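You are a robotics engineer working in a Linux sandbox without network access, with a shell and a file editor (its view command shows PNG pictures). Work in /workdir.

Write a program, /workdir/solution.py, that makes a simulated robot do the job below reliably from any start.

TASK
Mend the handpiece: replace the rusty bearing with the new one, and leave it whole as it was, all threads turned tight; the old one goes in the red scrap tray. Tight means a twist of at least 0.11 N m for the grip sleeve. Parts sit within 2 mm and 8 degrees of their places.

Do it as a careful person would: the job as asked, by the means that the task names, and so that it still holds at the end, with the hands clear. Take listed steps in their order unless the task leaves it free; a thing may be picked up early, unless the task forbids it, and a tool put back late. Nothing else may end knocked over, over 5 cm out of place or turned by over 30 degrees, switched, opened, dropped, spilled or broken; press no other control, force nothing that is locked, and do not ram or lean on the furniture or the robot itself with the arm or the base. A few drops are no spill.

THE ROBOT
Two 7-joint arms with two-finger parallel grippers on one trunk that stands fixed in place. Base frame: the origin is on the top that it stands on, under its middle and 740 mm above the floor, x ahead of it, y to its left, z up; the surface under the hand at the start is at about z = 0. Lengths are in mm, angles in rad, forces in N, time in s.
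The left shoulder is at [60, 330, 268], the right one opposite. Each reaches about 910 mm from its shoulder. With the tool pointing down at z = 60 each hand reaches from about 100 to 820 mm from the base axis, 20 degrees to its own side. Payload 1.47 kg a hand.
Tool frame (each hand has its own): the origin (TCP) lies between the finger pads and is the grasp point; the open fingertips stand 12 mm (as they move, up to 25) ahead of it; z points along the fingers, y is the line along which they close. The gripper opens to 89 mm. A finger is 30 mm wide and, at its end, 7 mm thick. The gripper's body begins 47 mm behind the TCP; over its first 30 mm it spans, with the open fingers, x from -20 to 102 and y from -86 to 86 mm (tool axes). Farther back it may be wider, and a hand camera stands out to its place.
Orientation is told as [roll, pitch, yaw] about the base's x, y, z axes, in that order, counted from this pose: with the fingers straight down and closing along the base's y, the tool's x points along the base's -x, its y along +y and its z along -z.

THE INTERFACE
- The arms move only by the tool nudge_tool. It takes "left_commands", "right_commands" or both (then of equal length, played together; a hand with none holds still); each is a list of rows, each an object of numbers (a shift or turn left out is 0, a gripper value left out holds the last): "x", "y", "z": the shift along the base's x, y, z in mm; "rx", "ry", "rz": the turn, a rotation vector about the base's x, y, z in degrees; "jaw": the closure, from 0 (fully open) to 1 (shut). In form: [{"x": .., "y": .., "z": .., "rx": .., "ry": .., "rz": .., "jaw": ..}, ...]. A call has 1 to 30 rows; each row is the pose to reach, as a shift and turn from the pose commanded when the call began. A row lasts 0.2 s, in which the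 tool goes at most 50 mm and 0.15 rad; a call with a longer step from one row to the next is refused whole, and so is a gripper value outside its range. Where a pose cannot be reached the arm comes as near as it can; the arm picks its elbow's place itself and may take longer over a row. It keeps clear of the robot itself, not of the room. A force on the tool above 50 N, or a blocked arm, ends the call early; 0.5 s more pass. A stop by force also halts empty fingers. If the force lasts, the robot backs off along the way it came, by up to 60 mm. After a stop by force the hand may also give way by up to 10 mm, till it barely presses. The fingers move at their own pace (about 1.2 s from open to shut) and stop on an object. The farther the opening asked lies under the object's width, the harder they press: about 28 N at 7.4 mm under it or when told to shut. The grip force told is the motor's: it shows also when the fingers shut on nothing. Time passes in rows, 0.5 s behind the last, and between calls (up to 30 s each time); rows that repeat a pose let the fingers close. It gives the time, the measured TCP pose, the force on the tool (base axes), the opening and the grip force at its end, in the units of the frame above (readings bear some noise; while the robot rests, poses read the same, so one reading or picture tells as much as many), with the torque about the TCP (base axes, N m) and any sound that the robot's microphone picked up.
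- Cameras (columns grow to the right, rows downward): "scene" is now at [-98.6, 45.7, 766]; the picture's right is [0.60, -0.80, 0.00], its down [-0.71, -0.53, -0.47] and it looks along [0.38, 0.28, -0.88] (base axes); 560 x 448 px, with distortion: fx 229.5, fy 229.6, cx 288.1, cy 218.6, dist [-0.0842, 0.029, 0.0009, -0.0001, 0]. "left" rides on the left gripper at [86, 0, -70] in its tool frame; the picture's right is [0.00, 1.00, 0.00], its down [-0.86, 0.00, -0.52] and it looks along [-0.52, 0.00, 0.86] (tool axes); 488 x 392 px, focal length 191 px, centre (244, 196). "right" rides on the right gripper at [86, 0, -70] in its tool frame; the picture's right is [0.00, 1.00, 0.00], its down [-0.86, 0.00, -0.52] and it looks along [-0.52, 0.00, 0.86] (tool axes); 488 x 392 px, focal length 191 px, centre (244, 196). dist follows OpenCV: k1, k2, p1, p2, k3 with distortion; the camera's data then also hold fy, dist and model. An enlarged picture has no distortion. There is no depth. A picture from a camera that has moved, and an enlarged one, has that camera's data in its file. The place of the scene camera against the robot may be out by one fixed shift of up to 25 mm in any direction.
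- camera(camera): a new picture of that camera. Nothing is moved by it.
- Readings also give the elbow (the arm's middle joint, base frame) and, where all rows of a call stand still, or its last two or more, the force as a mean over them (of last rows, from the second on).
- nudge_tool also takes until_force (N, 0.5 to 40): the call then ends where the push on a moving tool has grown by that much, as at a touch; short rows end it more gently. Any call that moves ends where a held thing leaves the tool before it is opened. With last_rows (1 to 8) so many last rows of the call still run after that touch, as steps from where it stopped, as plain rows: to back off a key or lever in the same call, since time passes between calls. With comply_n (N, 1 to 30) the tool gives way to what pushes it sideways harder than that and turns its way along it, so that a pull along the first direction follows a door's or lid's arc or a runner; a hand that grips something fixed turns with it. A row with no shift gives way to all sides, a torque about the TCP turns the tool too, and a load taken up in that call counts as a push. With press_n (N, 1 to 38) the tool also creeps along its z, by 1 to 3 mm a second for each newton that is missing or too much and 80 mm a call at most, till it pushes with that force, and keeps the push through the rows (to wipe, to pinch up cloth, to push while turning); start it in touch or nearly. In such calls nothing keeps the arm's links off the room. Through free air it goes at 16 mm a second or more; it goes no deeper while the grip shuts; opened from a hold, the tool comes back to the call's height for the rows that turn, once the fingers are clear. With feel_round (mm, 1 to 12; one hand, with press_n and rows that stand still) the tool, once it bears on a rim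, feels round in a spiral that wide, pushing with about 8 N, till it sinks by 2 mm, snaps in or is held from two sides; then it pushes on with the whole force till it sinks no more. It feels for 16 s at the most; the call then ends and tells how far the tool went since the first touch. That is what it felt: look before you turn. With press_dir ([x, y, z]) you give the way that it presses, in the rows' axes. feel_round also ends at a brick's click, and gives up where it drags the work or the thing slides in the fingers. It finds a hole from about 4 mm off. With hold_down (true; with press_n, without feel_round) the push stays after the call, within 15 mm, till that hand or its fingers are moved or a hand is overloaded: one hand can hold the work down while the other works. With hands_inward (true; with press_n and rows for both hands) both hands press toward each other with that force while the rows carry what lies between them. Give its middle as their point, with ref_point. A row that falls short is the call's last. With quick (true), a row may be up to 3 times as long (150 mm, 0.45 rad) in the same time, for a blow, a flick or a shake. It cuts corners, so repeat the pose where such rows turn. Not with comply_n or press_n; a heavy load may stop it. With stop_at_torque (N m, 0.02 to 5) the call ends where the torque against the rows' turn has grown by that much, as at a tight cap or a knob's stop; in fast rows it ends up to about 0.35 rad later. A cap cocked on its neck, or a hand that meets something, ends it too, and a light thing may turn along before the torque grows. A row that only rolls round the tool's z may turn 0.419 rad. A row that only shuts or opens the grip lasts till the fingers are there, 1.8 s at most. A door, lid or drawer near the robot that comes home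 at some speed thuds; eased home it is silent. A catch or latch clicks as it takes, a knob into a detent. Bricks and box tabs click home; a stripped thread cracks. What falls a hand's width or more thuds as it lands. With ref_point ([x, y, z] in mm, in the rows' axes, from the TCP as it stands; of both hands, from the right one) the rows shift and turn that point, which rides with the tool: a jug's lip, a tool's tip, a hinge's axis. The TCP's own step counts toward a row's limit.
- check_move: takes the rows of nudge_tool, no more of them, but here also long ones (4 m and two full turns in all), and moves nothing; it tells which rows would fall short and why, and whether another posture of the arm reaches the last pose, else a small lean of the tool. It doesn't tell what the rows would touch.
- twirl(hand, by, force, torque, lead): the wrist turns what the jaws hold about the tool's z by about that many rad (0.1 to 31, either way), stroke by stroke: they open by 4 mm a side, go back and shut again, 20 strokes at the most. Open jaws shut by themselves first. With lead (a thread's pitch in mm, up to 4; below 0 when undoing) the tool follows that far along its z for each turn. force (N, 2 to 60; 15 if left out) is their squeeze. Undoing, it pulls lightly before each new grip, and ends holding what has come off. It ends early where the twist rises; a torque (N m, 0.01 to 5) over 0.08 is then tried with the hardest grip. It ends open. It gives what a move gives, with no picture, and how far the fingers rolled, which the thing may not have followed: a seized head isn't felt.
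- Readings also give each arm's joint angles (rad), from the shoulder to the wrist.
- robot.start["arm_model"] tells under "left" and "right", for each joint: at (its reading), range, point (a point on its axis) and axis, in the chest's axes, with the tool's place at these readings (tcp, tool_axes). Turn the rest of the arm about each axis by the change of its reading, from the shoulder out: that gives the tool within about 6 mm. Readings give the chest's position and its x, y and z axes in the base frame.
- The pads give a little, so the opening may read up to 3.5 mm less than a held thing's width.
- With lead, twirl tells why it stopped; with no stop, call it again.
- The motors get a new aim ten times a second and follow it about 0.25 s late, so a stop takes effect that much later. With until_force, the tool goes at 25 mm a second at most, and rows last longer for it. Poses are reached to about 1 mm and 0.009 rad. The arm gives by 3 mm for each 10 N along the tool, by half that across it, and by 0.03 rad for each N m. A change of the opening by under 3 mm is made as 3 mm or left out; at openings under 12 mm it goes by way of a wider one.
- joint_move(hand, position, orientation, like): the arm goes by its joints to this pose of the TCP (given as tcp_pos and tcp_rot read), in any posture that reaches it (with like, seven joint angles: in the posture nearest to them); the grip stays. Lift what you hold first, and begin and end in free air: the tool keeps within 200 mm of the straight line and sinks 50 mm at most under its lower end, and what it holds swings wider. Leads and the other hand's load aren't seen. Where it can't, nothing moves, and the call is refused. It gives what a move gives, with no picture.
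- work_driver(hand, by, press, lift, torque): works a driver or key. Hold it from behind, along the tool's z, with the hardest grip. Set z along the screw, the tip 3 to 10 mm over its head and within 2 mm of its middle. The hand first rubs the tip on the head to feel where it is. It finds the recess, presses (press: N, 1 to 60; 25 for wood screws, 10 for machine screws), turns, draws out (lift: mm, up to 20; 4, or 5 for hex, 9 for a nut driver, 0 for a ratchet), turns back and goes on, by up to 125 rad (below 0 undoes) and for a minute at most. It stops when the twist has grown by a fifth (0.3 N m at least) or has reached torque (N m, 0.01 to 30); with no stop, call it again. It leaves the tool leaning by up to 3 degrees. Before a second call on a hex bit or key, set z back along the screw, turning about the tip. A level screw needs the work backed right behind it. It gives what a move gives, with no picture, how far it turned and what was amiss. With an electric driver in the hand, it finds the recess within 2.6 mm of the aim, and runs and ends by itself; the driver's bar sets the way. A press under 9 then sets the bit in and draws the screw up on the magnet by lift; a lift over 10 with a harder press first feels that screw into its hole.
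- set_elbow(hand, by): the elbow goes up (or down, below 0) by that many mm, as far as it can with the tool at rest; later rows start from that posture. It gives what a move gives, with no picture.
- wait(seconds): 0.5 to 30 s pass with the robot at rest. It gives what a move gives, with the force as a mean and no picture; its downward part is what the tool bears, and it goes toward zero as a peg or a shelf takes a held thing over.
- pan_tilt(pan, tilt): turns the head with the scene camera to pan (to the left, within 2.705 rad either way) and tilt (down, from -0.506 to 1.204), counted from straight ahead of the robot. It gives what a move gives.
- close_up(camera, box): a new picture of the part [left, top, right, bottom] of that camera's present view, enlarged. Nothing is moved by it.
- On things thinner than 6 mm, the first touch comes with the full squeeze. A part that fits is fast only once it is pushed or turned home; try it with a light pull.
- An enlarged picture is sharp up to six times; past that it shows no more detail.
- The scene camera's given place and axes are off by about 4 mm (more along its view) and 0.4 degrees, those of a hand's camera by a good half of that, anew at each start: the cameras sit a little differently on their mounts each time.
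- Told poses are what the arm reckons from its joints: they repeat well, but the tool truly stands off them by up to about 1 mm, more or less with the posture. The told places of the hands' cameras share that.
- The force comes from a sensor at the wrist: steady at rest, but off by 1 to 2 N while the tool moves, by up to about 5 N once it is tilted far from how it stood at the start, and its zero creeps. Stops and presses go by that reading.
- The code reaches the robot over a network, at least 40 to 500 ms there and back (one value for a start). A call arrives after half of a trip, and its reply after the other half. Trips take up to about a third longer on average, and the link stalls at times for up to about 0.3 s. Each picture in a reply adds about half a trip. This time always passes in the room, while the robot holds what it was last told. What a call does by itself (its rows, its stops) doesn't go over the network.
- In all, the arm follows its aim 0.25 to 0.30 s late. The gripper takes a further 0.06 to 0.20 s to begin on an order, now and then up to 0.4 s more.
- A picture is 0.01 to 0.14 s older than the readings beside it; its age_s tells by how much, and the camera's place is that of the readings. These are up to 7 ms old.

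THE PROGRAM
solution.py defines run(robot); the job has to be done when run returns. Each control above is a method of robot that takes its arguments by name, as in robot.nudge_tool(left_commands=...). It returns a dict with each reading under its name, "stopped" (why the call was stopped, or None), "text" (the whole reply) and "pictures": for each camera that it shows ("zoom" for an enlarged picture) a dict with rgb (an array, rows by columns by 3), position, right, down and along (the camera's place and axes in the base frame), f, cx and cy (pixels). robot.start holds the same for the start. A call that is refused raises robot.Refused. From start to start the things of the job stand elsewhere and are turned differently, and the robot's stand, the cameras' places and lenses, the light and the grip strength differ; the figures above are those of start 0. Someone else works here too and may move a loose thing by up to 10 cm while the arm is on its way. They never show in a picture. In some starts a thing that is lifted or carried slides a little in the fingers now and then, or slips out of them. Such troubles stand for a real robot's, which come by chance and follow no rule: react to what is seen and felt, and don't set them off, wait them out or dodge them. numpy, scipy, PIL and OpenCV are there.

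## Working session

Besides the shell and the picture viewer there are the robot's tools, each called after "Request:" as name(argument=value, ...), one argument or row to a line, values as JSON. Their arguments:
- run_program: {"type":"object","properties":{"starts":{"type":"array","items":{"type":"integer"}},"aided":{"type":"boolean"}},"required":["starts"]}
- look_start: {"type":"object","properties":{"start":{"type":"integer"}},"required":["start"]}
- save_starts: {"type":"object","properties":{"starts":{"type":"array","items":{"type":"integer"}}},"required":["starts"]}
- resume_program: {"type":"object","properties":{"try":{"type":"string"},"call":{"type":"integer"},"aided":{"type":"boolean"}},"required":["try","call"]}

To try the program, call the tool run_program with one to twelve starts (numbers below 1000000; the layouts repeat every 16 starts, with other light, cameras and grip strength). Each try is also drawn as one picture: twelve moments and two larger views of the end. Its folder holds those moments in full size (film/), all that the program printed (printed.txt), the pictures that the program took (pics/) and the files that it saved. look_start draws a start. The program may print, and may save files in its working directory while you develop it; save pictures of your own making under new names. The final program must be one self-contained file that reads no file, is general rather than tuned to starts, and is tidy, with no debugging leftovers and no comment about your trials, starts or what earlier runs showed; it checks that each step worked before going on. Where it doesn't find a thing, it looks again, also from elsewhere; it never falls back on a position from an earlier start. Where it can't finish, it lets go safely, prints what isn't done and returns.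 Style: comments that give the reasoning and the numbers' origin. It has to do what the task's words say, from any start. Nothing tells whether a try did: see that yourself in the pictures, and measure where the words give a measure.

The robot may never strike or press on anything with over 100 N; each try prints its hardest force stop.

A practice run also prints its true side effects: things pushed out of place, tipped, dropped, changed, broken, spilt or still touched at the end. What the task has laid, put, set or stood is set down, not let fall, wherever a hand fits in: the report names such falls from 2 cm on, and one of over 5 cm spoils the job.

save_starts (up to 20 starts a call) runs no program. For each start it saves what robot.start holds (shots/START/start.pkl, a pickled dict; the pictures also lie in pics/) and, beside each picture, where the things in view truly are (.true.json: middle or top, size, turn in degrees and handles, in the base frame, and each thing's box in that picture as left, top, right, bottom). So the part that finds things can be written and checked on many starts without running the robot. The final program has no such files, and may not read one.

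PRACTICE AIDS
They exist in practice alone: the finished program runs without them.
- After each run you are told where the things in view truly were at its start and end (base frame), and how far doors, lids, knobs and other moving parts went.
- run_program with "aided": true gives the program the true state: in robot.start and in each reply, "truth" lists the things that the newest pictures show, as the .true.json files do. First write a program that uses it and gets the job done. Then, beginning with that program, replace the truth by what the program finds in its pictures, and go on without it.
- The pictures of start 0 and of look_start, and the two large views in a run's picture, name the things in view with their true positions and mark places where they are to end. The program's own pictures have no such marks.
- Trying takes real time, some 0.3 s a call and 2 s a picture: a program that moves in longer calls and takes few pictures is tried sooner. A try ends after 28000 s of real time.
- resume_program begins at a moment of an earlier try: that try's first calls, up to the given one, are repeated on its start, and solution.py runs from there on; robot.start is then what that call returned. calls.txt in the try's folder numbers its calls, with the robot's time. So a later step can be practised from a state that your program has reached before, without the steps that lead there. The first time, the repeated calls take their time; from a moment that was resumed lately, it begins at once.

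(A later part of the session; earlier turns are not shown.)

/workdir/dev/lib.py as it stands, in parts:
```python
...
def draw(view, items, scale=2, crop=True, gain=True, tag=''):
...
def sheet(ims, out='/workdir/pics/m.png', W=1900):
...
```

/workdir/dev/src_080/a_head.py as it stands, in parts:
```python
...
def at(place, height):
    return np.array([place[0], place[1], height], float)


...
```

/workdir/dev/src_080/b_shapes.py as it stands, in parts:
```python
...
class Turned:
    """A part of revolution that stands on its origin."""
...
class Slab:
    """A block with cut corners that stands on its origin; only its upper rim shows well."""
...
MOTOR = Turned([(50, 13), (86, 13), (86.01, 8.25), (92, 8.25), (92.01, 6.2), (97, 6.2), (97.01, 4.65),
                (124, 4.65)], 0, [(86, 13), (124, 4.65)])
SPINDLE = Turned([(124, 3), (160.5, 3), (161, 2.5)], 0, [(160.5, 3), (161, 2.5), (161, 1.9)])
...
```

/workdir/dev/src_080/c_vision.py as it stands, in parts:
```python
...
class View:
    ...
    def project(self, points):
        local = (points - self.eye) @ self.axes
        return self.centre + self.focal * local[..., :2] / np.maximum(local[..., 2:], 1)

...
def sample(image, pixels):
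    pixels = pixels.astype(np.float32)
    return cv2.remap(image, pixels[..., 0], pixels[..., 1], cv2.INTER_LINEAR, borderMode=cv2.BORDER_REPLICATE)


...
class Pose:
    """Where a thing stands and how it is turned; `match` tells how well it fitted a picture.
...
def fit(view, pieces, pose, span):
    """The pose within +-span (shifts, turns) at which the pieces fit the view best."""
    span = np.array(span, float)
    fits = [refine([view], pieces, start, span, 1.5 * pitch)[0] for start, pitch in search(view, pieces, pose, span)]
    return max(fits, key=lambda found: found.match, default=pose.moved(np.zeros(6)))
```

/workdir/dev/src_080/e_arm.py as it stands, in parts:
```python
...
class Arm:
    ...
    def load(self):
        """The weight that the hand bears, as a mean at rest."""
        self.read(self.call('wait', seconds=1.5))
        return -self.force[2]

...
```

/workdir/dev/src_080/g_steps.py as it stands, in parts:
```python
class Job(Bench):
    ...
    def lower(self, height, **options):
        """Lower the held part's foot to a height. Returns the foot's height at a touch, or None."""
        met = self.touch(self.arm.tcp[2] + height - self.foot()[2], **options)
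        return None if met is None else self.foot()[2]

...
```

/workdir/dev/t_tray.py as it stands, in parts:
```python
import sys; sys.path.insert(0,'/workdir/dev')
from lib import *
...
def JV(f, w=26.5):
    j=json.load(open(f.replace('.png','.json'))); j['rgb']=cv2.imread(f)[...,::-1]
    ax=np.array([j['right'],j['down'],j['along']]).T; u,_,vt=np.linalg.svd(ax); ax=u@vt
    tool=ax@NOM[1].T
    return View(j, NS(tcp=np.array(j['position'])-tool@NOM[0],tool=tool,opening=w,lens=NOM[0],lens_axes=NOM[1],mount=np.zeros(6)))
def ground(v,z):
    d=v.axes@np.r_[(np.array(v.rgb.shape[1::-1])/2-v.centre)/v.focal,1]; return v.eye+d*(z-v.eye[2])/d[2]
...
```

View /workdir/pics/a.png

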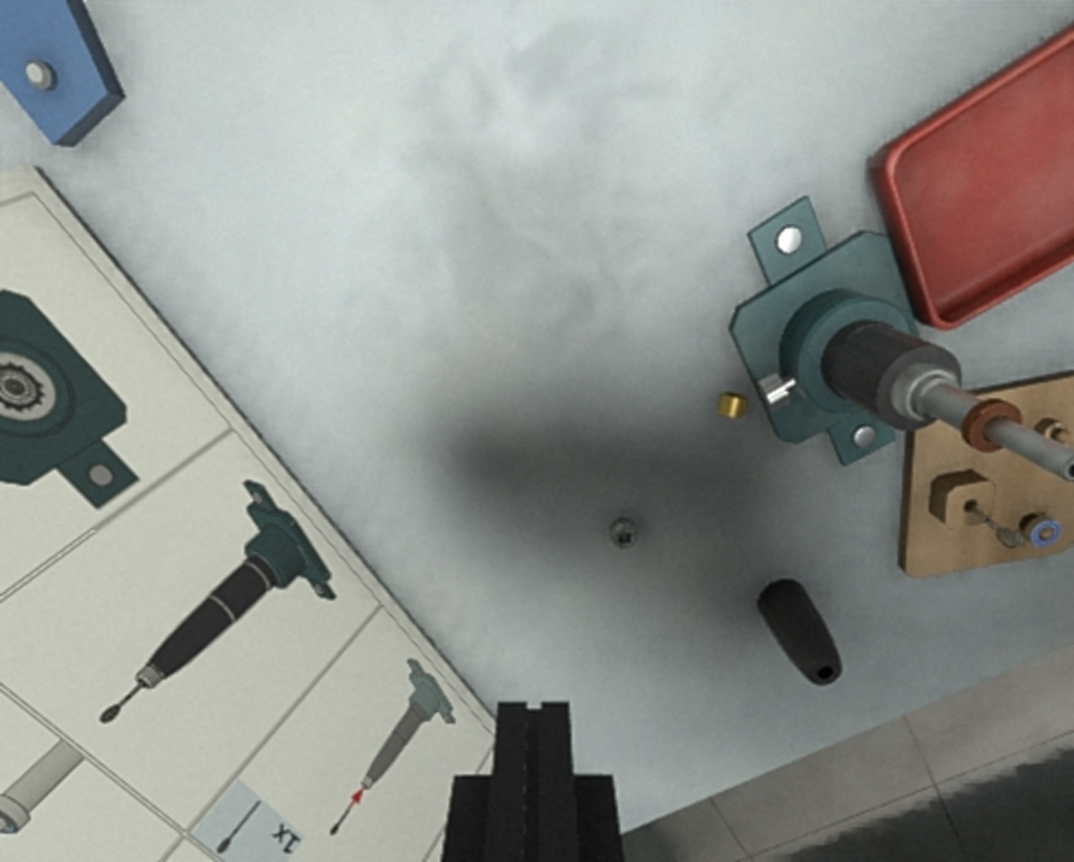

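View /workdir/pics/m.png

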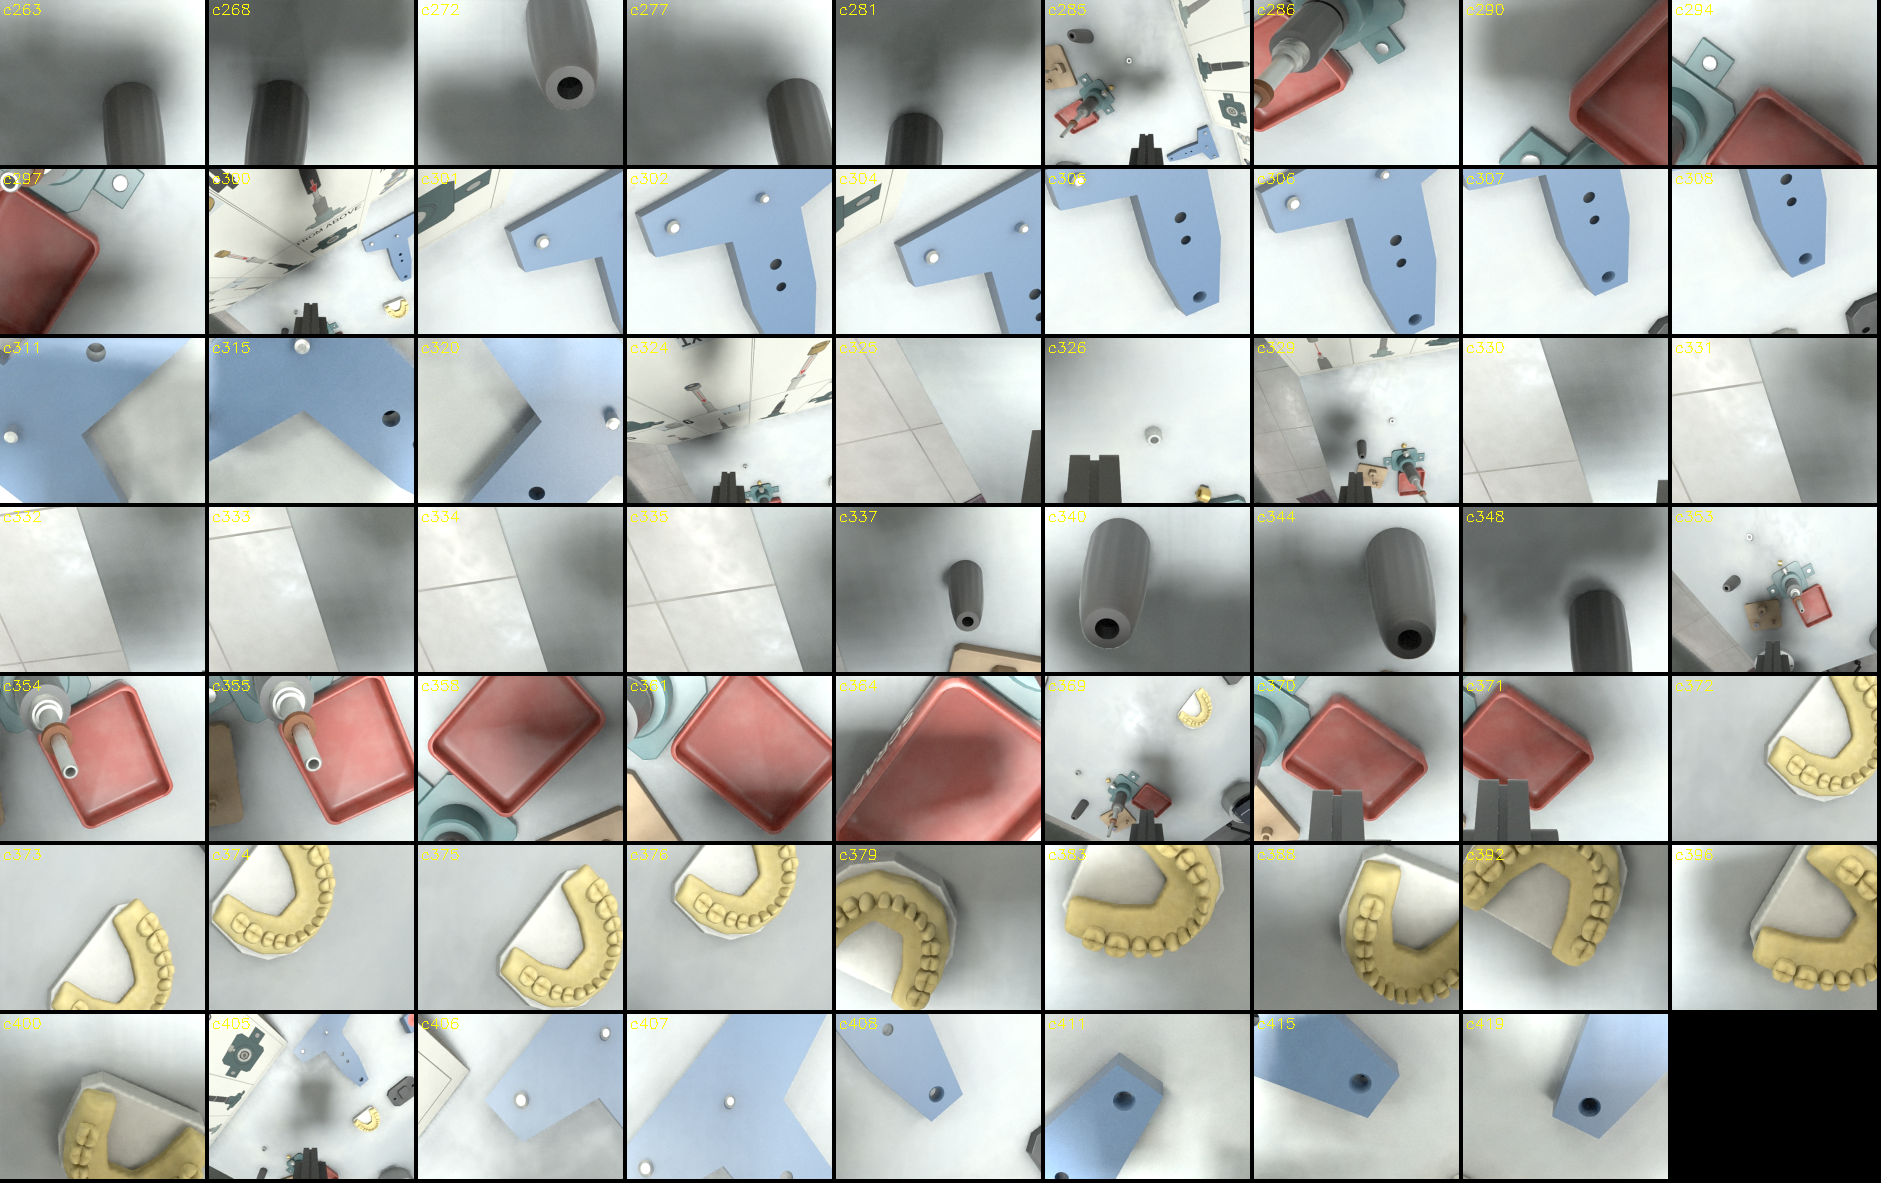

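```bash
cd /workdir; ls shots | head -30; ls shots/0 shots/0/pics 2>/dev/null; ./py - <<'E'
import json,glob
for s in (0,1,2,3,5):
    for f in glob.glob('shots/%d/**/*scene*.true.json'%s, recursive=True):
        j=json.load(open(f))
        for t in (j if isinstance(j,list) else j.get('things',j)):
            if any(k in json.dumps(t).lower() for k in ('holder','handpiece')): print(s,json.dumps(t)[:400])
E
cat dev/drop.py; cat dev/from.sh dev/build.sh; cat dev/lib.py; cat src/e_arm.py src/a_head.py
```

```text
0
1
10
11
12
13
14
15
2
3
4
5
6
7
8
9
shots/0:
pics
start.pkl

shots/0/pics:
000_left.json
000_left.png
000_left.true.json
000_right.json
000_right.png
000_right.true.json
000_scene.json
000_scene.png
000_scene.true.json
0 {"name": "handpiece leaflet", "centre": [584.0, 172.0, 133.0], "size": [420.0, 193.0, 265.0], "yaw": -90.0, "tilt": 0, "foot_top_z": [0.0, 265.0], "box": [307, 89, 445, 216]}
1 {"name": "handpiece leaflet", "centre": [586.0, 171.0, 133.0], "size": [420.0, 193.0, 265.0], "yaw": -90.0, "tilt": 0, "foot_top_z": [0.0, 265.0], "box": [287, 63, 438, 193]}
2 {"name": "handpiece leaflet", "centre": [584.0, 172.0, 133.0], "size": [420.0, 193.0, 265.0], "yaw": -90.0, "tilt": 0, "foot_top_z": [0.0, 265.0], "box": [246, 97, 371, 201]}
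5 {"name": "handpiece leaflet", "centre": [618.0, 167.0, 133.0], "size": [420.0, 193.0, 265.0], "yaw": -91.0, "tilt": 0, "foot_top_z": [0.0, 265.0], "box": [254, 91, 383, 197]}

# ---- dev: let go of parts in mid air at random moments ----
import random as _rnd
_DROP = dict(p=0.14, most=1, parts=None)
_dropped = {}; _job = []; _rng = _rnd.Random()
_ji4 = Job.__init__
def _ji5(self, robot):
    _ji4(self, robot); _job.append(self); _rng.seed(_DROP.get('seed', 0) + int(1e3 * self.arms[0].lens.sum() + 10 * self.arms[0].tcp.sum() + np.sum(robot.start['pictures']['left']['rgb'] if 'left' in robot.start['pictures'] else 0)))
Job.__init__ = _ji5
_play = Arm.play
def _pl(self, poses, opening=None, loaded=False, **options):
    j = _job[0]; p = j.held
    if p and opening is None and not loaded and 'step' not in options and _dropped.get(p.name, 0) < _DROP['most'] and j.laying is None \
            and (_DROP['parts'] is None or p.name in _DROP['parts']) and j.foot()[2] > (165 if apart(self.aim, j.axis) < 20 else 30) and (apart(self.aim, j.axis) > 8 or len(poses) > 3) and _rng.random() < _DROP['p'] * (1 + len(poses) / 6):
        _dropped[p.name] = _dropped.get(p.name, 0) + 1
        k = _rng.randrange(len(poses))
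        if k: _play(self, poses[:k])
        LOG('@@@@ dropping', p.name, j.foot())
        _play(self, poses[k:k + 3], p.width + 8, loaded=True)
        _play(self, [(self.aim, self.aim_tool)], 0, loaded=True)
        return False
    return _play(self, poses, opening, loaded, **options)
Arm.play = _pl
_ji6 = Job.__init__
def _ji7(self, robot):
    _ji6(self, robot)
    if _DROP['parts'] is None:
        _DROP['parts'] = _rng.sample(_DROP.get('among', sorted(_PARTS)), _DROP.get('count', 2))
    LOG('@@ will drop', _DROP['parts'])
Job.__init__ = _ji7
#!/bin/sh
# from.sh RUN NN [extra]: build solution.py to resume at state NN of RUN; prints the call number
cd /workdir; r=$1; n=$2; shift 2; echo "_FROM='/workdir/runs/$r/state_$n.pkl'" > /tmp/from.py; dev/build.sh /tmp/from.py "$@"; grep "#### state ${n#0} " runs/$r/log.txt
#!/bin/sh
# build.sh [extra files]: solution.py = src + dev hooks + extra
cd /workdir; cat src/[a-z]_*.py dev/footer.py "$@" dev/tail.py > solution.py; python3 -m pyflakes solution.py 2>/dev/null | grep -v redefin; python3 -m py_compile solution.py
import glob, pickle, time
exec("".join(open(_f).read() for _f in sorted(glob.glob("/workdir/src/[a-y]_*.py"))))
def L(f): return pickle.load(open(f,'rb'))
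from types import SimpleNamespace as NS
_N=np.array([[0,1,0],[-0.856,0,-0.517],[-0.517,0,0.856]]).T; _u,_,_vt=np.linalg.svd(_N); NOM=(np.array([86,0,-70.]),_u@_vt)
def mkview(p, mount):
    l=p.get('lens',NOM)
    return View(p, NS(tcp=p['pose'][0],tool=p['pose'][1],opening=p['w'],lens=l[0],lens_axes=l[1],mount=mount))
def oldview(f, mount=np.zeros(6)): return mkview(L(f), mount)
def LV(run, n, mount=None):
    run=sorted(glob.glob('/workdir/runs/%s*'%run))[0]
    p=L('%s/v%03d.pkl'%(run,n)); p['rgb']=cv2.imdecode(p['png'],1)
    return mkview(p, p['mount'] if mount is None else mount)
def draw(view, items, scale=2, crop=True, gain=True, tag=''):
    im=np.clip(255*(view.rgb/max(np.percentile(view.rgb,99),1))**0.6,0,255).astype(np.uint8)[...,::-1]
    im=cv2.resize(im,None,fx=scale,fy=scale,interpolation=cv2.INTER_CUBIC); allp=[]
    for pieces,pose in items:
        e=pose.edges(pieces,view)
        if not len(e[0]): continue
        px,n=pose.outline(e,view); allp.append(px)
        for q in px: cv2.circle(im,tuple(((q+0.5)*scale*16-8).astype(int)),14,(0,255,0),-1,cv2.LINE_AA,4)
    if crop and allp:
        a=np.vstack(allp); lo=np.maximum((a.min(0)-15)*scale,0).astype(int); hi=((a.max(0)+15)*scale).astype(int)
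        im=im[lo[1]:hi[1],lo[0]:hi[0]].copy()
    cv2.putText(im,tag,(2,12),0,0.45,(0,255,255))
    return im
def sheet(ims, out='/workdir/pics/m.png', W=1900):
    rows=[[]]
    for i in ims:
        if sum(j.shape[1]+4 for j in rows[-1])+i.shape[1]>W and rows[-1]: rows.append([])
        rows[-1].append(i)
    R=[]
    for r in rows:
        H=max(i.shape[0] for i in r); x=np.hstack([np.pad(i,((0,H-i.shape[0]+4),(0,4),(0,0))) for i in r]); R.append(x)
    W=max(r.shape[1] for r in R)
    cv2.imwrite(out,np.vstack([np.pad(r,((0,0),(0,W-r.shape[1]),(0,0))) for r in R]))
def one(shape,z=0): return [(shape,np.array([0,0,z],float))]
def LOG(*a): pass
# ------------------------------------------------------------------------------------------------
# Moving: one arm, with its hand and its camera.
# ------------------------------------------------------------------------------------------------

TOOL_DOWN = np.diag([-1.0, 1.0, -1.0])    # the tool's axes at roll, pitch and yaw 0
FULL_OPENING = 88.7
TCP = np.zeros(3)


def facing(bearing, lean=0.0):
    """The tool's axes with the camera's side toward a bearing, and the wrist leaning over to that side.

    Such a lean keeps the pads vertical, so they can still take an upright part.
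    """
    return turn((bearing - math.pi) * UP) @ TOOL_DOWN @ turn([0, -lean, 0])


def bearing_of(tool):
    return math.atan2(tool[0, 1], -tool[1, 1])


def lean_of(tool):
    return math.atan2(-tool[2, 0], -tool[2, 2])


class Arm:
    def __init__(self, robot, side):
        self.robot, self.side = robot, side
        self.sign = 1 if side == 'left' else -1
        self.shoulder = np.array(robot.start['arm_model'][side]['point'][0]) + robot.start['chest position']
        self.mount = np.zeros(6)    # the camera's mounting error: shift and turn in the tool's axes
        self.holding = 0.0          # the width of what the fingers hold
        self.spare = 6.0            # how far to keep from the limits of reach; it grows when one is met
        self.read(robot.start)
        self.forget_aim()
        picture = robot.start['pictures'][side]
        self.frame, self.focal = np.array(np.shape(picture['rgb'])[1::-1], float), picture['f']
        self.lens = (picture['position'] - self.tcp) @ self.tool
        self.lens_axes = self.tool.T @ np.array([picture['right'], picture['down'], picture['along']]).T

    def call(self, control, **arguments):
        try:
            return getattr(self.robot, control)(**arguments)
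        except self.robot.Refused as refusal:
            raise Trouble('%s was refused: %s' % (control, refusal)) from None

    def read(self, reply):
        self.reply = reply
        self.tcp = np.array(reply[self.side + '_tcp_pos'], float)
        self.tool = Rotation.from_euler('xyz', reply[self.side + '_tcp_rot']).as_matrix() @ TOOL_DOWN
        self.force = np.array(reply[self.side + '_force'], float)
        self.opening = reply[self.side + '_opening']
        self.joints = reply[self.side + '_joint angles']
        self.twist = reply[self.side + '_wrist_torque'][2]
        self.still = False
        return reply

    def heard(self, sound):
        return sound in str(self.reply.get('heard'))

    def fell_short(self):
        return 'out of reach' in self.reply['text']

    def emptied(self):
        return self.opening < self.holding - 2.5

    def forget_aim(self):
        """Rows count from the commanded pose, which is not told; start again from the reading."""
        self.aim, self.aim_tool, self.trust = self.tcp.copy(), self.tool.copy(), 1

    def do(self, control, **arguments):
        """Call one of the robot's own routines for this hand."""
        reply = self.read(self.call(control, hand=self.side, **arguments))
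        self.forget_aim()
        return reply

    def play(self, poses, opening=None, loaded=False, **options):
        """Go through poses [(place, axes), ...], one a row. Returns whether the last was reached."""
        rows = []
        for place, tool in poses:
            numbers = np.r_[place - self.aim, np.degrees(turn_vector(tool @ self.aim_tool.T))]
            rows.append(dict(zip(('x', 'y', 'z', 'rx', 'ry', 'rz'), numbers.tolist())))
            if opening is not None:
                rows[-1]['jaw'] = min(max(1 - opening / FULL_OPENING, 0.0), 1.0)
        reply = self.read(self.call('nudge_tool', **{self.side + '_commands': rows}, **options))
        if self.emptied():
            self.forget_aim()
            raise Trouble('the part has left the fingers')
        if self.fell_short() or reply['stopped']:
            self.spare = min(self.spare + 10 * self.fell_short(), 36)
            self.forget_aim()
            return False
        self.aim, self.aim_tool = np.array(poses[-1][0], float), poses[-1][1]
        self.still = len(rows) > 1 and rows[-1] == rows[-2]
        if not loaded:
            # The joints land up to 0.4 mm off their aim, differently each time: average that out.
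            # More than that in free air means that the aim was lost track of.
            self.trust = min(self.trust + 1, 5) if np.linalg.norm(self.tcp - self.aim) < 0.9 else 1
            self.aim += (self.tcp - self.aim) / self.trust
            self.aim_tool = turn(turn_vector(self.tool @ self.aim_tool.T) / self.trust) @ self.aim_tool
        return True

    def move(self, place, tool=None, point=TCP, step=30.0, rest=0, **options):
        """Take a point of the tool straight to a place, `step` mm a row, and stay for `rest` rows.

        Returns whether it got there.
        """
        tool = self.aim_tool if tool is None else tool
        while True:
            start = self.aim + self.aim_tool @ point
            shift, twist = place - start, turn_vector(tool @ self.aim_tool.T)
            count = math.ceil(max(np.linalg.norm(shift) / step, np.linalg.norm(twist) / 0.14, 1))
            shares = np.arange(1, min(count, 30 - rest) + 1) / count
            tools = [turn(share * twist) @ self.aim_tool for share in shares]
            poses = [(start + share * shift - axes @ point, axes) for share, axes in zip(shares, tools)]
            reached = self.play(poses + poses[-1:] * rest, **options)
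            if not reached or len(poses) == count:
                return reached

    def settle(self, place, tool=None, point=TCP, **options):
        """Go to a pose in free air, again if need be, till the reading agrees with it."""
        tool = self.aim_tool if tool is None else tool
        for _ in range(4):
            if not self.move(place, tool, point, rest=1, **options):
                raise Trouble('the hand was stopped on its way to %s' % np.round(place))
            if np.linalg.norm(self.tcp + self.tool @ point - place) < 0.45:
                break

    def polar(self, place):
        """The azimuth and the distance of a place from the shoulder."""
        return math.atan2(place[1] - self.shoulder[1], place[0] - self.shoulder[0]), apart(place, self.shoulder)

    def within_reach(self, place):
        """The place nearest to the one given that the upright hand reaches at travelling height."""
        azimuth, distance = self.polar(place)
        return at(self.shoulder + np.clip(distance, 170, 620) * toward(azimuth), 0)

    def strain(self, place, tool):
        """How far the wrist would stand outside the shell that it reaches, between the folded and the stretched arm.

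        By the arm's model the wrist is 247 mm behind the TCP and 76 mm aside, toward the shoulder.
        """
        behind = place - 247 * tool[:, 2] - self.shoulder
        along = behind @ tool[:, 2]
        distance = math.hypot(np.linalg.norm(behind - along * tool[:, 2]) - 76, along)
        return max(max(129 - distance, distance - 648) + self.spare, 0)

    def swing(self, place, tool, **options):
        """Go to a pose on an arc about the shoulder. So the hand never nears the arm's own base,
        and the wrist never rolls through its end stop, where the camera faces the shoulder."""
        def state(point, axes):
            azimuth, distance = self.polar(point)
            return np.array([azimuth, distance, point[2], wrap(bearing_of(axes) - azimuth), lean_of(axes)])

        start, end = state(self.aim, self.aim_tool), state(place, tool)
        start[3] = self.sign * self.joints[6] + wrap(start[3] - self.sign * self.joints[6])
        change = end - start
        length = np.linalg.norm([change[0] * max(start[1], end[1]), change[1], change[2]])
        count = math.ceil(max(length / 35, math.hypot(change[0] + change[3], change[4]) / 0.125, 1))
        poses = []
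        for share in np.arange(1, count + 1) / count:
            azimuth, distance, height, roll, lean = start + share * change
            poses.append((at(self.shoulder + distance * toward(azimuth), height), facing(azimuth + roll, lean)))
        if not all(self.play(poses[k:k + 30], **options) for k in range(0, count, 30)):
            raise Trouble('the hand was stopped on its way to %s' % np.round(place))

    def jump(self, place, bearing, lean=0.0):
        """Go by the joints to a pose high up, into the plain posture with the elbow on top."""
        azimuth = self.polar(place)[0]
        self.do('joint_move', position=[float(v) for v in place],
                orientation=Rotation.from_matrix(facing(bearing, lean) @ TOOL_DOWN).as_euler('xyz').tolist(),
                like=[-self.sign * azimuth, 0, 0, 1.5, 0, 1.6, self.sign * wrap(bearing - azimuth)])

    def load(self):
        """The weight that the hand bears, as a mean at rest."""
        self.read(self.call('wait', seconds=1.5))
        return -self.force[2]

    def fingers(self, opening):
        self.play([(self.aim, self.aim_tool)], opening, loaded=True)
        self.still = True

    def look(self, point=None, radius=None):
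        """A picture of what lies within a radius of a point, or of all that the camera sees."""
        if not self.still:
            self.move(self.aim, rest=1, loaded=True)    # the arm takes a moment to come to rest
        low, high = np.zeros(2), self.frame
        if point is not None:
            x, y, depth = ((point - self.tcp) @ self.tool - self.lens - self.mount[:3]) @ self.lens_axes
            scale = self.focal / max(depth, 20)
            half = self.frame * np.clip(scale * radius / self.frame[1], 1 / 12, 1 / 2)    # sharp up to 6 times
            low = np.clip(self.frame / 2 + scale * np.array([x, y]) - half, 0, self.frame - 2 * half)
            high = np.minimum(low + 2 * half, self.frame)
        return View(self.call('close_up', camera=self.side, box=np.r_[low, high].tolist())['pictures']['zoom'], self)


"""Replace the rusty bearing of a dental handpiece and put the handpiece together again.

Lengths are in mm, forces in N, angles in rad. Heights count from the bench top.
"""
import itertools
import math

import cv2
import numpy as np
from scipy.optimize import least_squares
from scipy.spatial.transform import Rotation

UP = np.array([0.0, 0.0, 1.0])
FINGERTIP = 25.0    # the fingertips stand this far ahead of the TCP at openings up to 26 mm


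class Trouble(Exception):
    """A step could not be done."""


def turn(vector):
    """The rotation matrix of a rotation vector."""
    return Rotation.from_rotvec(vector).as_matrix()


def turn_vector(matrix):
    return Rotation.from_matrix(matrix).as_rotvec()


def wrap(angle):
    return (angle + math.pi) % (2 * math.pi) - math.pi


def unit(vectors):
    return vectors / np.linalg.norm(vectors, axis=-1, keepdims=True)


def at(place, height):
    return np.array([place[0], place[1], height], float)


def toward(bearing):
    return np.array([math.cos(bearing), math.sin(bearing), 0.0])


def apart(a, b):
    """The distance between two places, seen from above."""
    return math.hypot(a[0] - b[0], a[1] - b[1])
```

```bash
cd /workdir; cat > dev/t_hold.py <<'E'
import sys; sys.path.insert(0,'/workdir/dev')
from t_tray import *
d='/workdir/runs/080_start161/pics/%03d_zoom.png'
v=JV(d%233); 
hp=[(MOTOR,np.zeros(3)),(SPINDLE,np.zeros(3))]
g=ground(v,155); p=fit(v,hp,Pose(at(g,0)),[10,10,0,0,0,0]); print(p.origin,p.match)
ims=[]
for n in (187,250,285,353,369,286,294,356):
    v=JV(d%n)
    for z in (9,):
        t=np.arange(-70,70,0.3); X,Y=np.meshgrid(t,-t); P=np.dstack([X+p.origin[0],Y+p.origin[1],np.full_like(X,z)])
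        im=sample(v.rgb,v.project(P)); im=np.clip(255*(im/np.percentile(im,99))**0.7,0,255).astype(np.uint8)[...,::-1].copy()
        for k in range(-60,61,10):
            c=int((k+70)/0.3); 
            for m in range(-60,61,10): cv2.circle(im,(c,int((m+70)/0.3)),1,(0,0,255) if k==0 or m==0 else (0,255,255),-1)
        cv2.putText(im,'%d eye %s'%(n,np.round(v.eye-p.origin)),(2,14),0,0.5,(0,255,255)); ims.append(im)
sheet(ims)
E
./py dev/t_hold.py
```

```text
[265.09512387 174.47715259   0.        ] 0.5723292458547506Traceback (most recent call last):
  File "/workdir/dev/t_hold.py", line 9, in <module>
    v=JV(d%n)
  File "/workdir/dev/t_tray.py", line 5, in JV
    j=json.load(open(f.replace('.png','.json'))); j['rgb']=cv2.imread(f)[...,::-1]
                ~~~~^^^^^^^^^^^^^^^^^^^^^^^^^^^
FileNotFoundError: [Errno 2] No such file or directory: '/workdir/runs/080_start161/pics/356_zoom.json'
```

View /workdir/pics/m.png

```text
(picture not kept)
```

```bash
cd /workdir; sed -i 's/294,356/294,358/' dev/t_hold.py; ./py dev/t_hold.py
```

```text
[265.09512387 174.47715259   0.        ] 0.5723292458547506
```

View /workdir/pics/m.png

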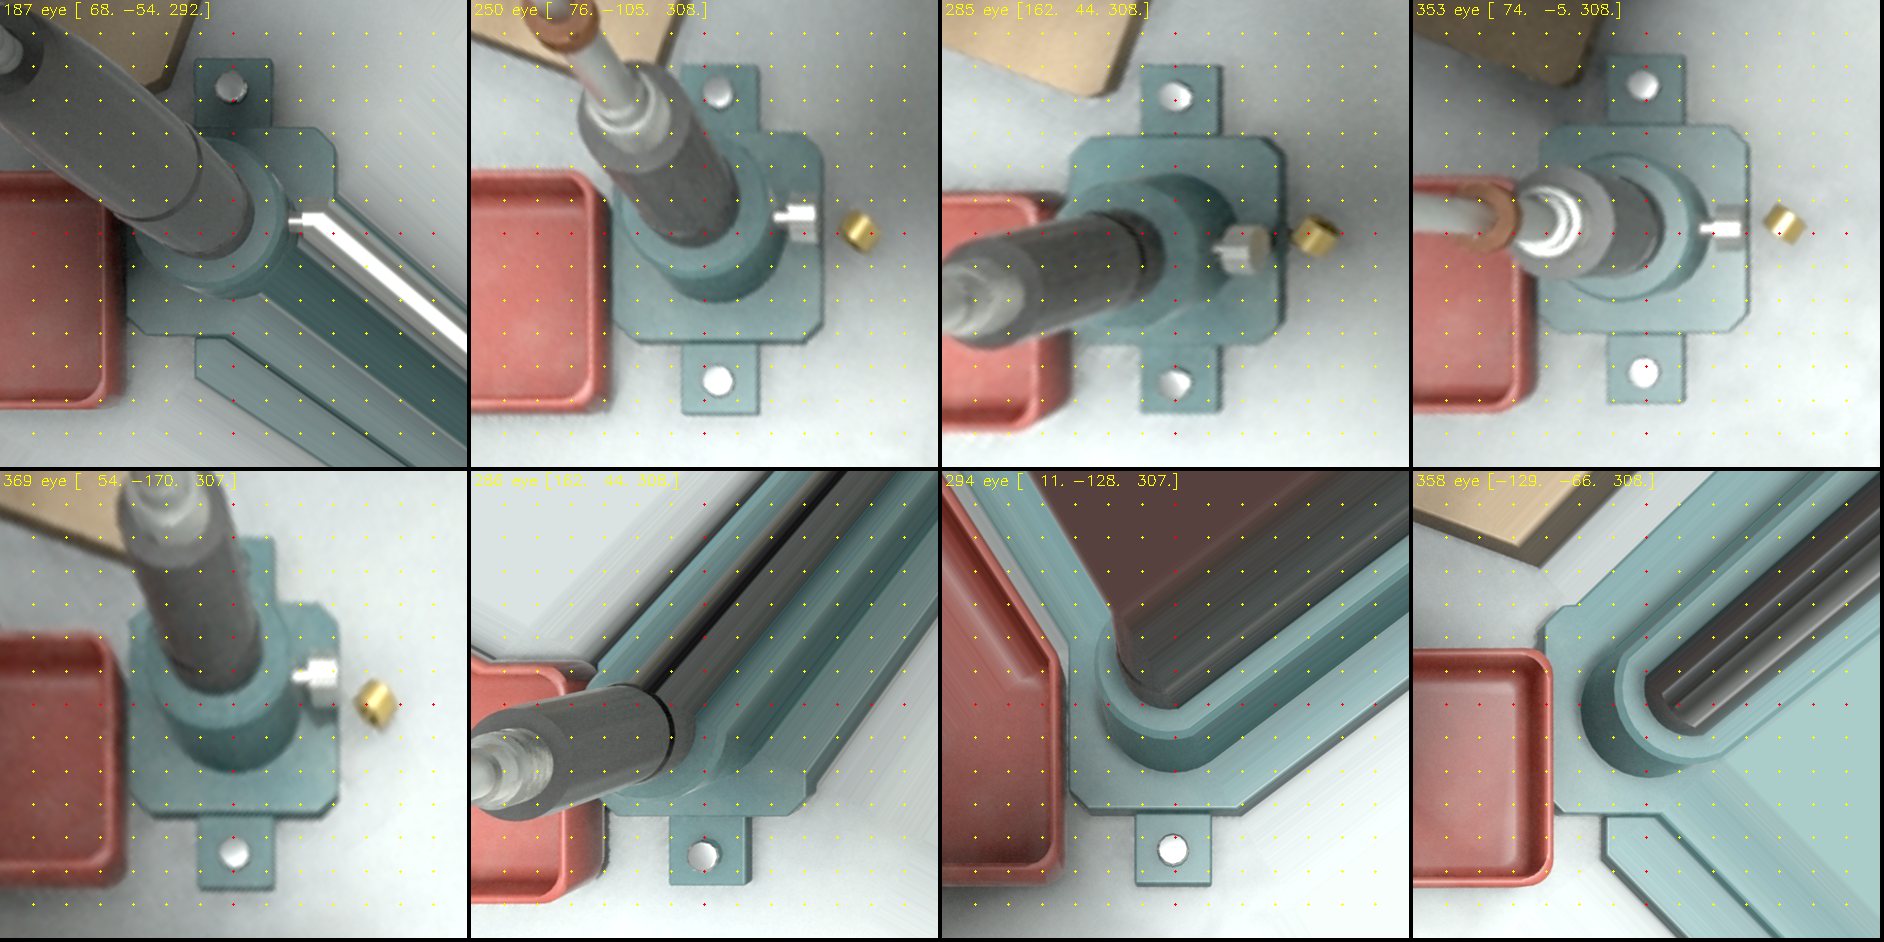

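```bash
cd /workdir; cat dev/footer.py | head -80; ls -d runs/059_* runs/07[0-9]_* | tr '\n' ' '
```

```text
# ---- development hooks ----
import pickle as _pk, time as _tm
_n = [0]
_log = open('log.txt', 'w')
def LOG(*a):
    _log.write(' '.join(str(np.round(x, 2).tolist()) if isinstance(x, (np.ndarray, float, np.floating)) else str(x) for x in a) + '\n'); _log.flush()
_vinit = View.__init__
def _vi(self, picture, arm):
    _vinit(self, picture, arm)
    _n[0] += 1; self.id = _n[0]
    d = {k: picture[k] for k in ('position', 'right', 'down', 'along', 'f', 'cx', 'cy')}
    d.update(png=cv2.imencode('.png', np.asarray(picture['rgb'], np.uint8))[1], pose=(arm.tcp, arm.tool), w=arm.opening, mount=arm.mount.copy(), lens=(arm.lens, arm.lens_axes))
    _pk.dump(d, open('v%03d.pkl' % _n[0], 'wb'))
    LOG('view', _n[0])
View.__init__ = _vi
_read = Arm.read
def _rd(self, reply):
    _read(self, reply)
    txt = [l for l in reply.get('text', '').split('\n') if l.strip() and 'joints allow' not in l and 'force on the tool changed' not in l and not l.startswith(('time_s', 'left_', 'right_', 'chest', 'head pan'))]
    if not reply.get('pictures'):
        LOG('  %s t%.0f c%d' % (self.side[0], reply['time_s'], _calls[0]), self.tcp, 'b%.0f' % math.degrees(math.atan2(self.tool[1, 0], self.tool[0, 0])), 'tilt', (1000*self.tool[:2, 2]).round(), 'F', self.force, 'q137', np.array(self.joints)[[0, 2, 6]].round(1), 'w', self.opening, ' | '.join(txt)[:400])
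    return reply
Arm.read = _rd
_truth = {}
def _tr(reply):
    out = []
    for t in reply.get('truth') or []:
        v = (tuple(t.get('centre', t.get('top', ()))), t.get('tilt'))
        if t['name'] == 'grip sleeve' and _truth.get('turn') != t.get('yaw'): _truth['turn'] = t.get('yaw'); LOG('   TURN', {k: x for k, x in t.items() if k not in ('box', 'name')})
        if _truth.get(t['name']) != v: out.append('%s %s tilt %s' % (t['name'], list(map(int, v[0])), v[1]))
        _truth[t['name']] = v
    if out: LOG('   TRUE', '; '.join(out))
class _Spy:
    def __init__(s, r): s._r = r; s.n = 0; _tr(r.start)
    def __getattr__(s, k):
        f = getattr(s._r, k)
        if not callable(f) or k == 'Refused': return f
        def g(**kw):
            rep = f(**kw); s.n += 1; _calls[0] = s.n; _tr(rep); return rep
        return g
_calls = [0]
_fit = fit; _refine = refine; _depth = [0]; _fits = []
def _keep(views, pieces, pose):
    names = {id(v): k for k, v in globals().items() if isinstance(v, (Turned, Slab))}
    _fits.append(([getattr(v, 'id', 0) for v in views], [(names.get(id(s)), o) for s, o in pieces], pose.origin.copy(), pose.axes.copy(), pose.match))
    _pk.dump(_fits, open('fits.pkl', 'wb'))
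def fit(view, pieces, pose, span):
    _depth[0] += 1
    try: r = _fit(view, pieces, pose, span)
    finally: _depth[0] -= 1
    _keep([view], pieces, r); return r
def refine(views, pieces, *a, **k):
    r = _refine(views, pieces, *a, **k)
    if not _depth[0]: _keep(views, pieces, r[0])
    return r

_PARTS = {p.name: p for p in (BUR, CAP, SLEEVE, COLLAR, OLD, NEW)}
class _P(_pk.Pickler):
    def persistent_id(s, o):
        if isinstance(o, Part): return ('part', o.name)
        if isinstance(o, _Spy): return ('robot',)
        if isinstance(o, (Pose, Plan, Arm)): return ('obj', type(o).__name__, id(o), {k: v for k, v in o.__dict__.items() if k != 'reply'})
def KEEP(job, steps):
    with open('state_%02d.pkl' % len(steps), 'wb') as f: _P(f).dump(job.__dict__)
    LOG('#### state', len(steps), 'call', _calls[0], steps[0][0])
_FROM = None
def RESUME(job, steps):
    return steps if _FROM is None else steps[-int(_FROM[-6:-4]):]
_jinit = Job.__init__
def _ji(self, robot):
    if _FROM is None: return _jinit(self, robot)
    made = {}
    class U(_pk.Unpickler):
        def persistent_load(s, p):
            if p[0] == 'part': return _PARTS[p[1]]
            if p[0] == 'robot': return robot
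            if p[2] not in made:
                o = made[p[2]] = object.__new__(globals()[p[1]]); o.__dict__.update(p[3])
            return made[p[2]]
runs/059_start93 runs/070_start93 runs/071_start121 runs/072_start121 runs/073_start121 runs/074_start93 runs/075_start93 runs/076_start128 runs/076_start129 runs/076_start130 runs/076_start131 runs/076_start132 runs/076_start133 runs/076_start134 runs/076_start135 runs/076_start136 runs/076_start137 runs/076_start138 runs/076_start139 runs/077_start140 runs/077_start141 runs/077_start142 runs/077_start143 runs/077_start144 runs/077_start145 runs/077_start146 runs/077_start147 runs/077_start148 runs/077_start149 runs/077_start150 runs/077_start151 runs/078_start151 runs/079_start93 
```

```bash
cd /workdir; cat > dev/t_hold2.py <<'E'
import sys; sys.path.insert(0,'/workdir/dev')
from t_tray import *
hp=[(MOTOR,np.zeros(3)),(SPINDLE,np.zeros(3))]
def holder(w=62,h=6,c=5,lw=23,ll=104,lh=4,br=20,bh=35):
    return [(Slab(w,w,h,c),np.zeros(3)),(Slab(lw,ll,lh,0.5),np.zeros(3)),(Turned([(h,br),(bh,br)],13,[(bh,br-1)]),np.zeros(3))]
d='/workdir/runs/080_start161/pics/%03d_zoom.png'
vs=[JV(d%n) for n in (250,285,353,369,229,181)]
P=Pose([265.1,174.5,0])
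def sc(**k):
    return np.mean([fit(v,holder(**k)+hp,P,[4,4,0,0,0,0.05]).match for v in vs])
base=dict(w=62,h=6,c=5,lw=23,ll=104,lh=4,br=20,bh=35)
for key,vals in dict(w=(60,61,62,63,64),h=(4,6,8,10),c=(4,5,6,7),lw=(21,22,23,24),ll=(102,104,106,108),lh=(2,3,4,6),bh=(30,33,36,39,42),br=(19,20,21)).items():
    r=[sc(**{**base,key:x}) for x in vals]; print(key,vals,np.round(r,3)); base[key]=vals[int(np.argmax(r))]
print(base)
sheet([draw(v,[(holder(**base)+hp,fit(v,holder(**base)+hp,P,[4,4,0,0,0,0.05]))],4) for v in vs])
E
time ./py dev/t_hold2.py
```

```text
w (60, 61, 62, 63, 64) [0.538 0.551 0.57  0.591 0.607]
h (4, 6, 8, 10) [0.571 0.607 0.599 0.579]
c (4, 5, 6, 7) [0.607 0.607 0.612 0.609]
lw (21, 22, 23, 24) [0.589 0.6   0.612 0.618]
ll (102, 104, 106, 108) [0.601 0.618 0.629 0.63 ]
lh (2, 3, 4, 6) [0.619 0.627 0.63  0.598]
bh (30, 33, 36, 39, 42) [0.618 0.631 0.622 0.579 0.555]
br (19, 20, 21) [0.601 0.631 0.616]
{'w': 64, 'h': 6, 'c': 6, 'lw': 24, 'll': 108, 'lh': 4, 'br': 20, 'bh': 33}
real	1m13.074s
user	1m12.595s
sys	0m0.117s
```

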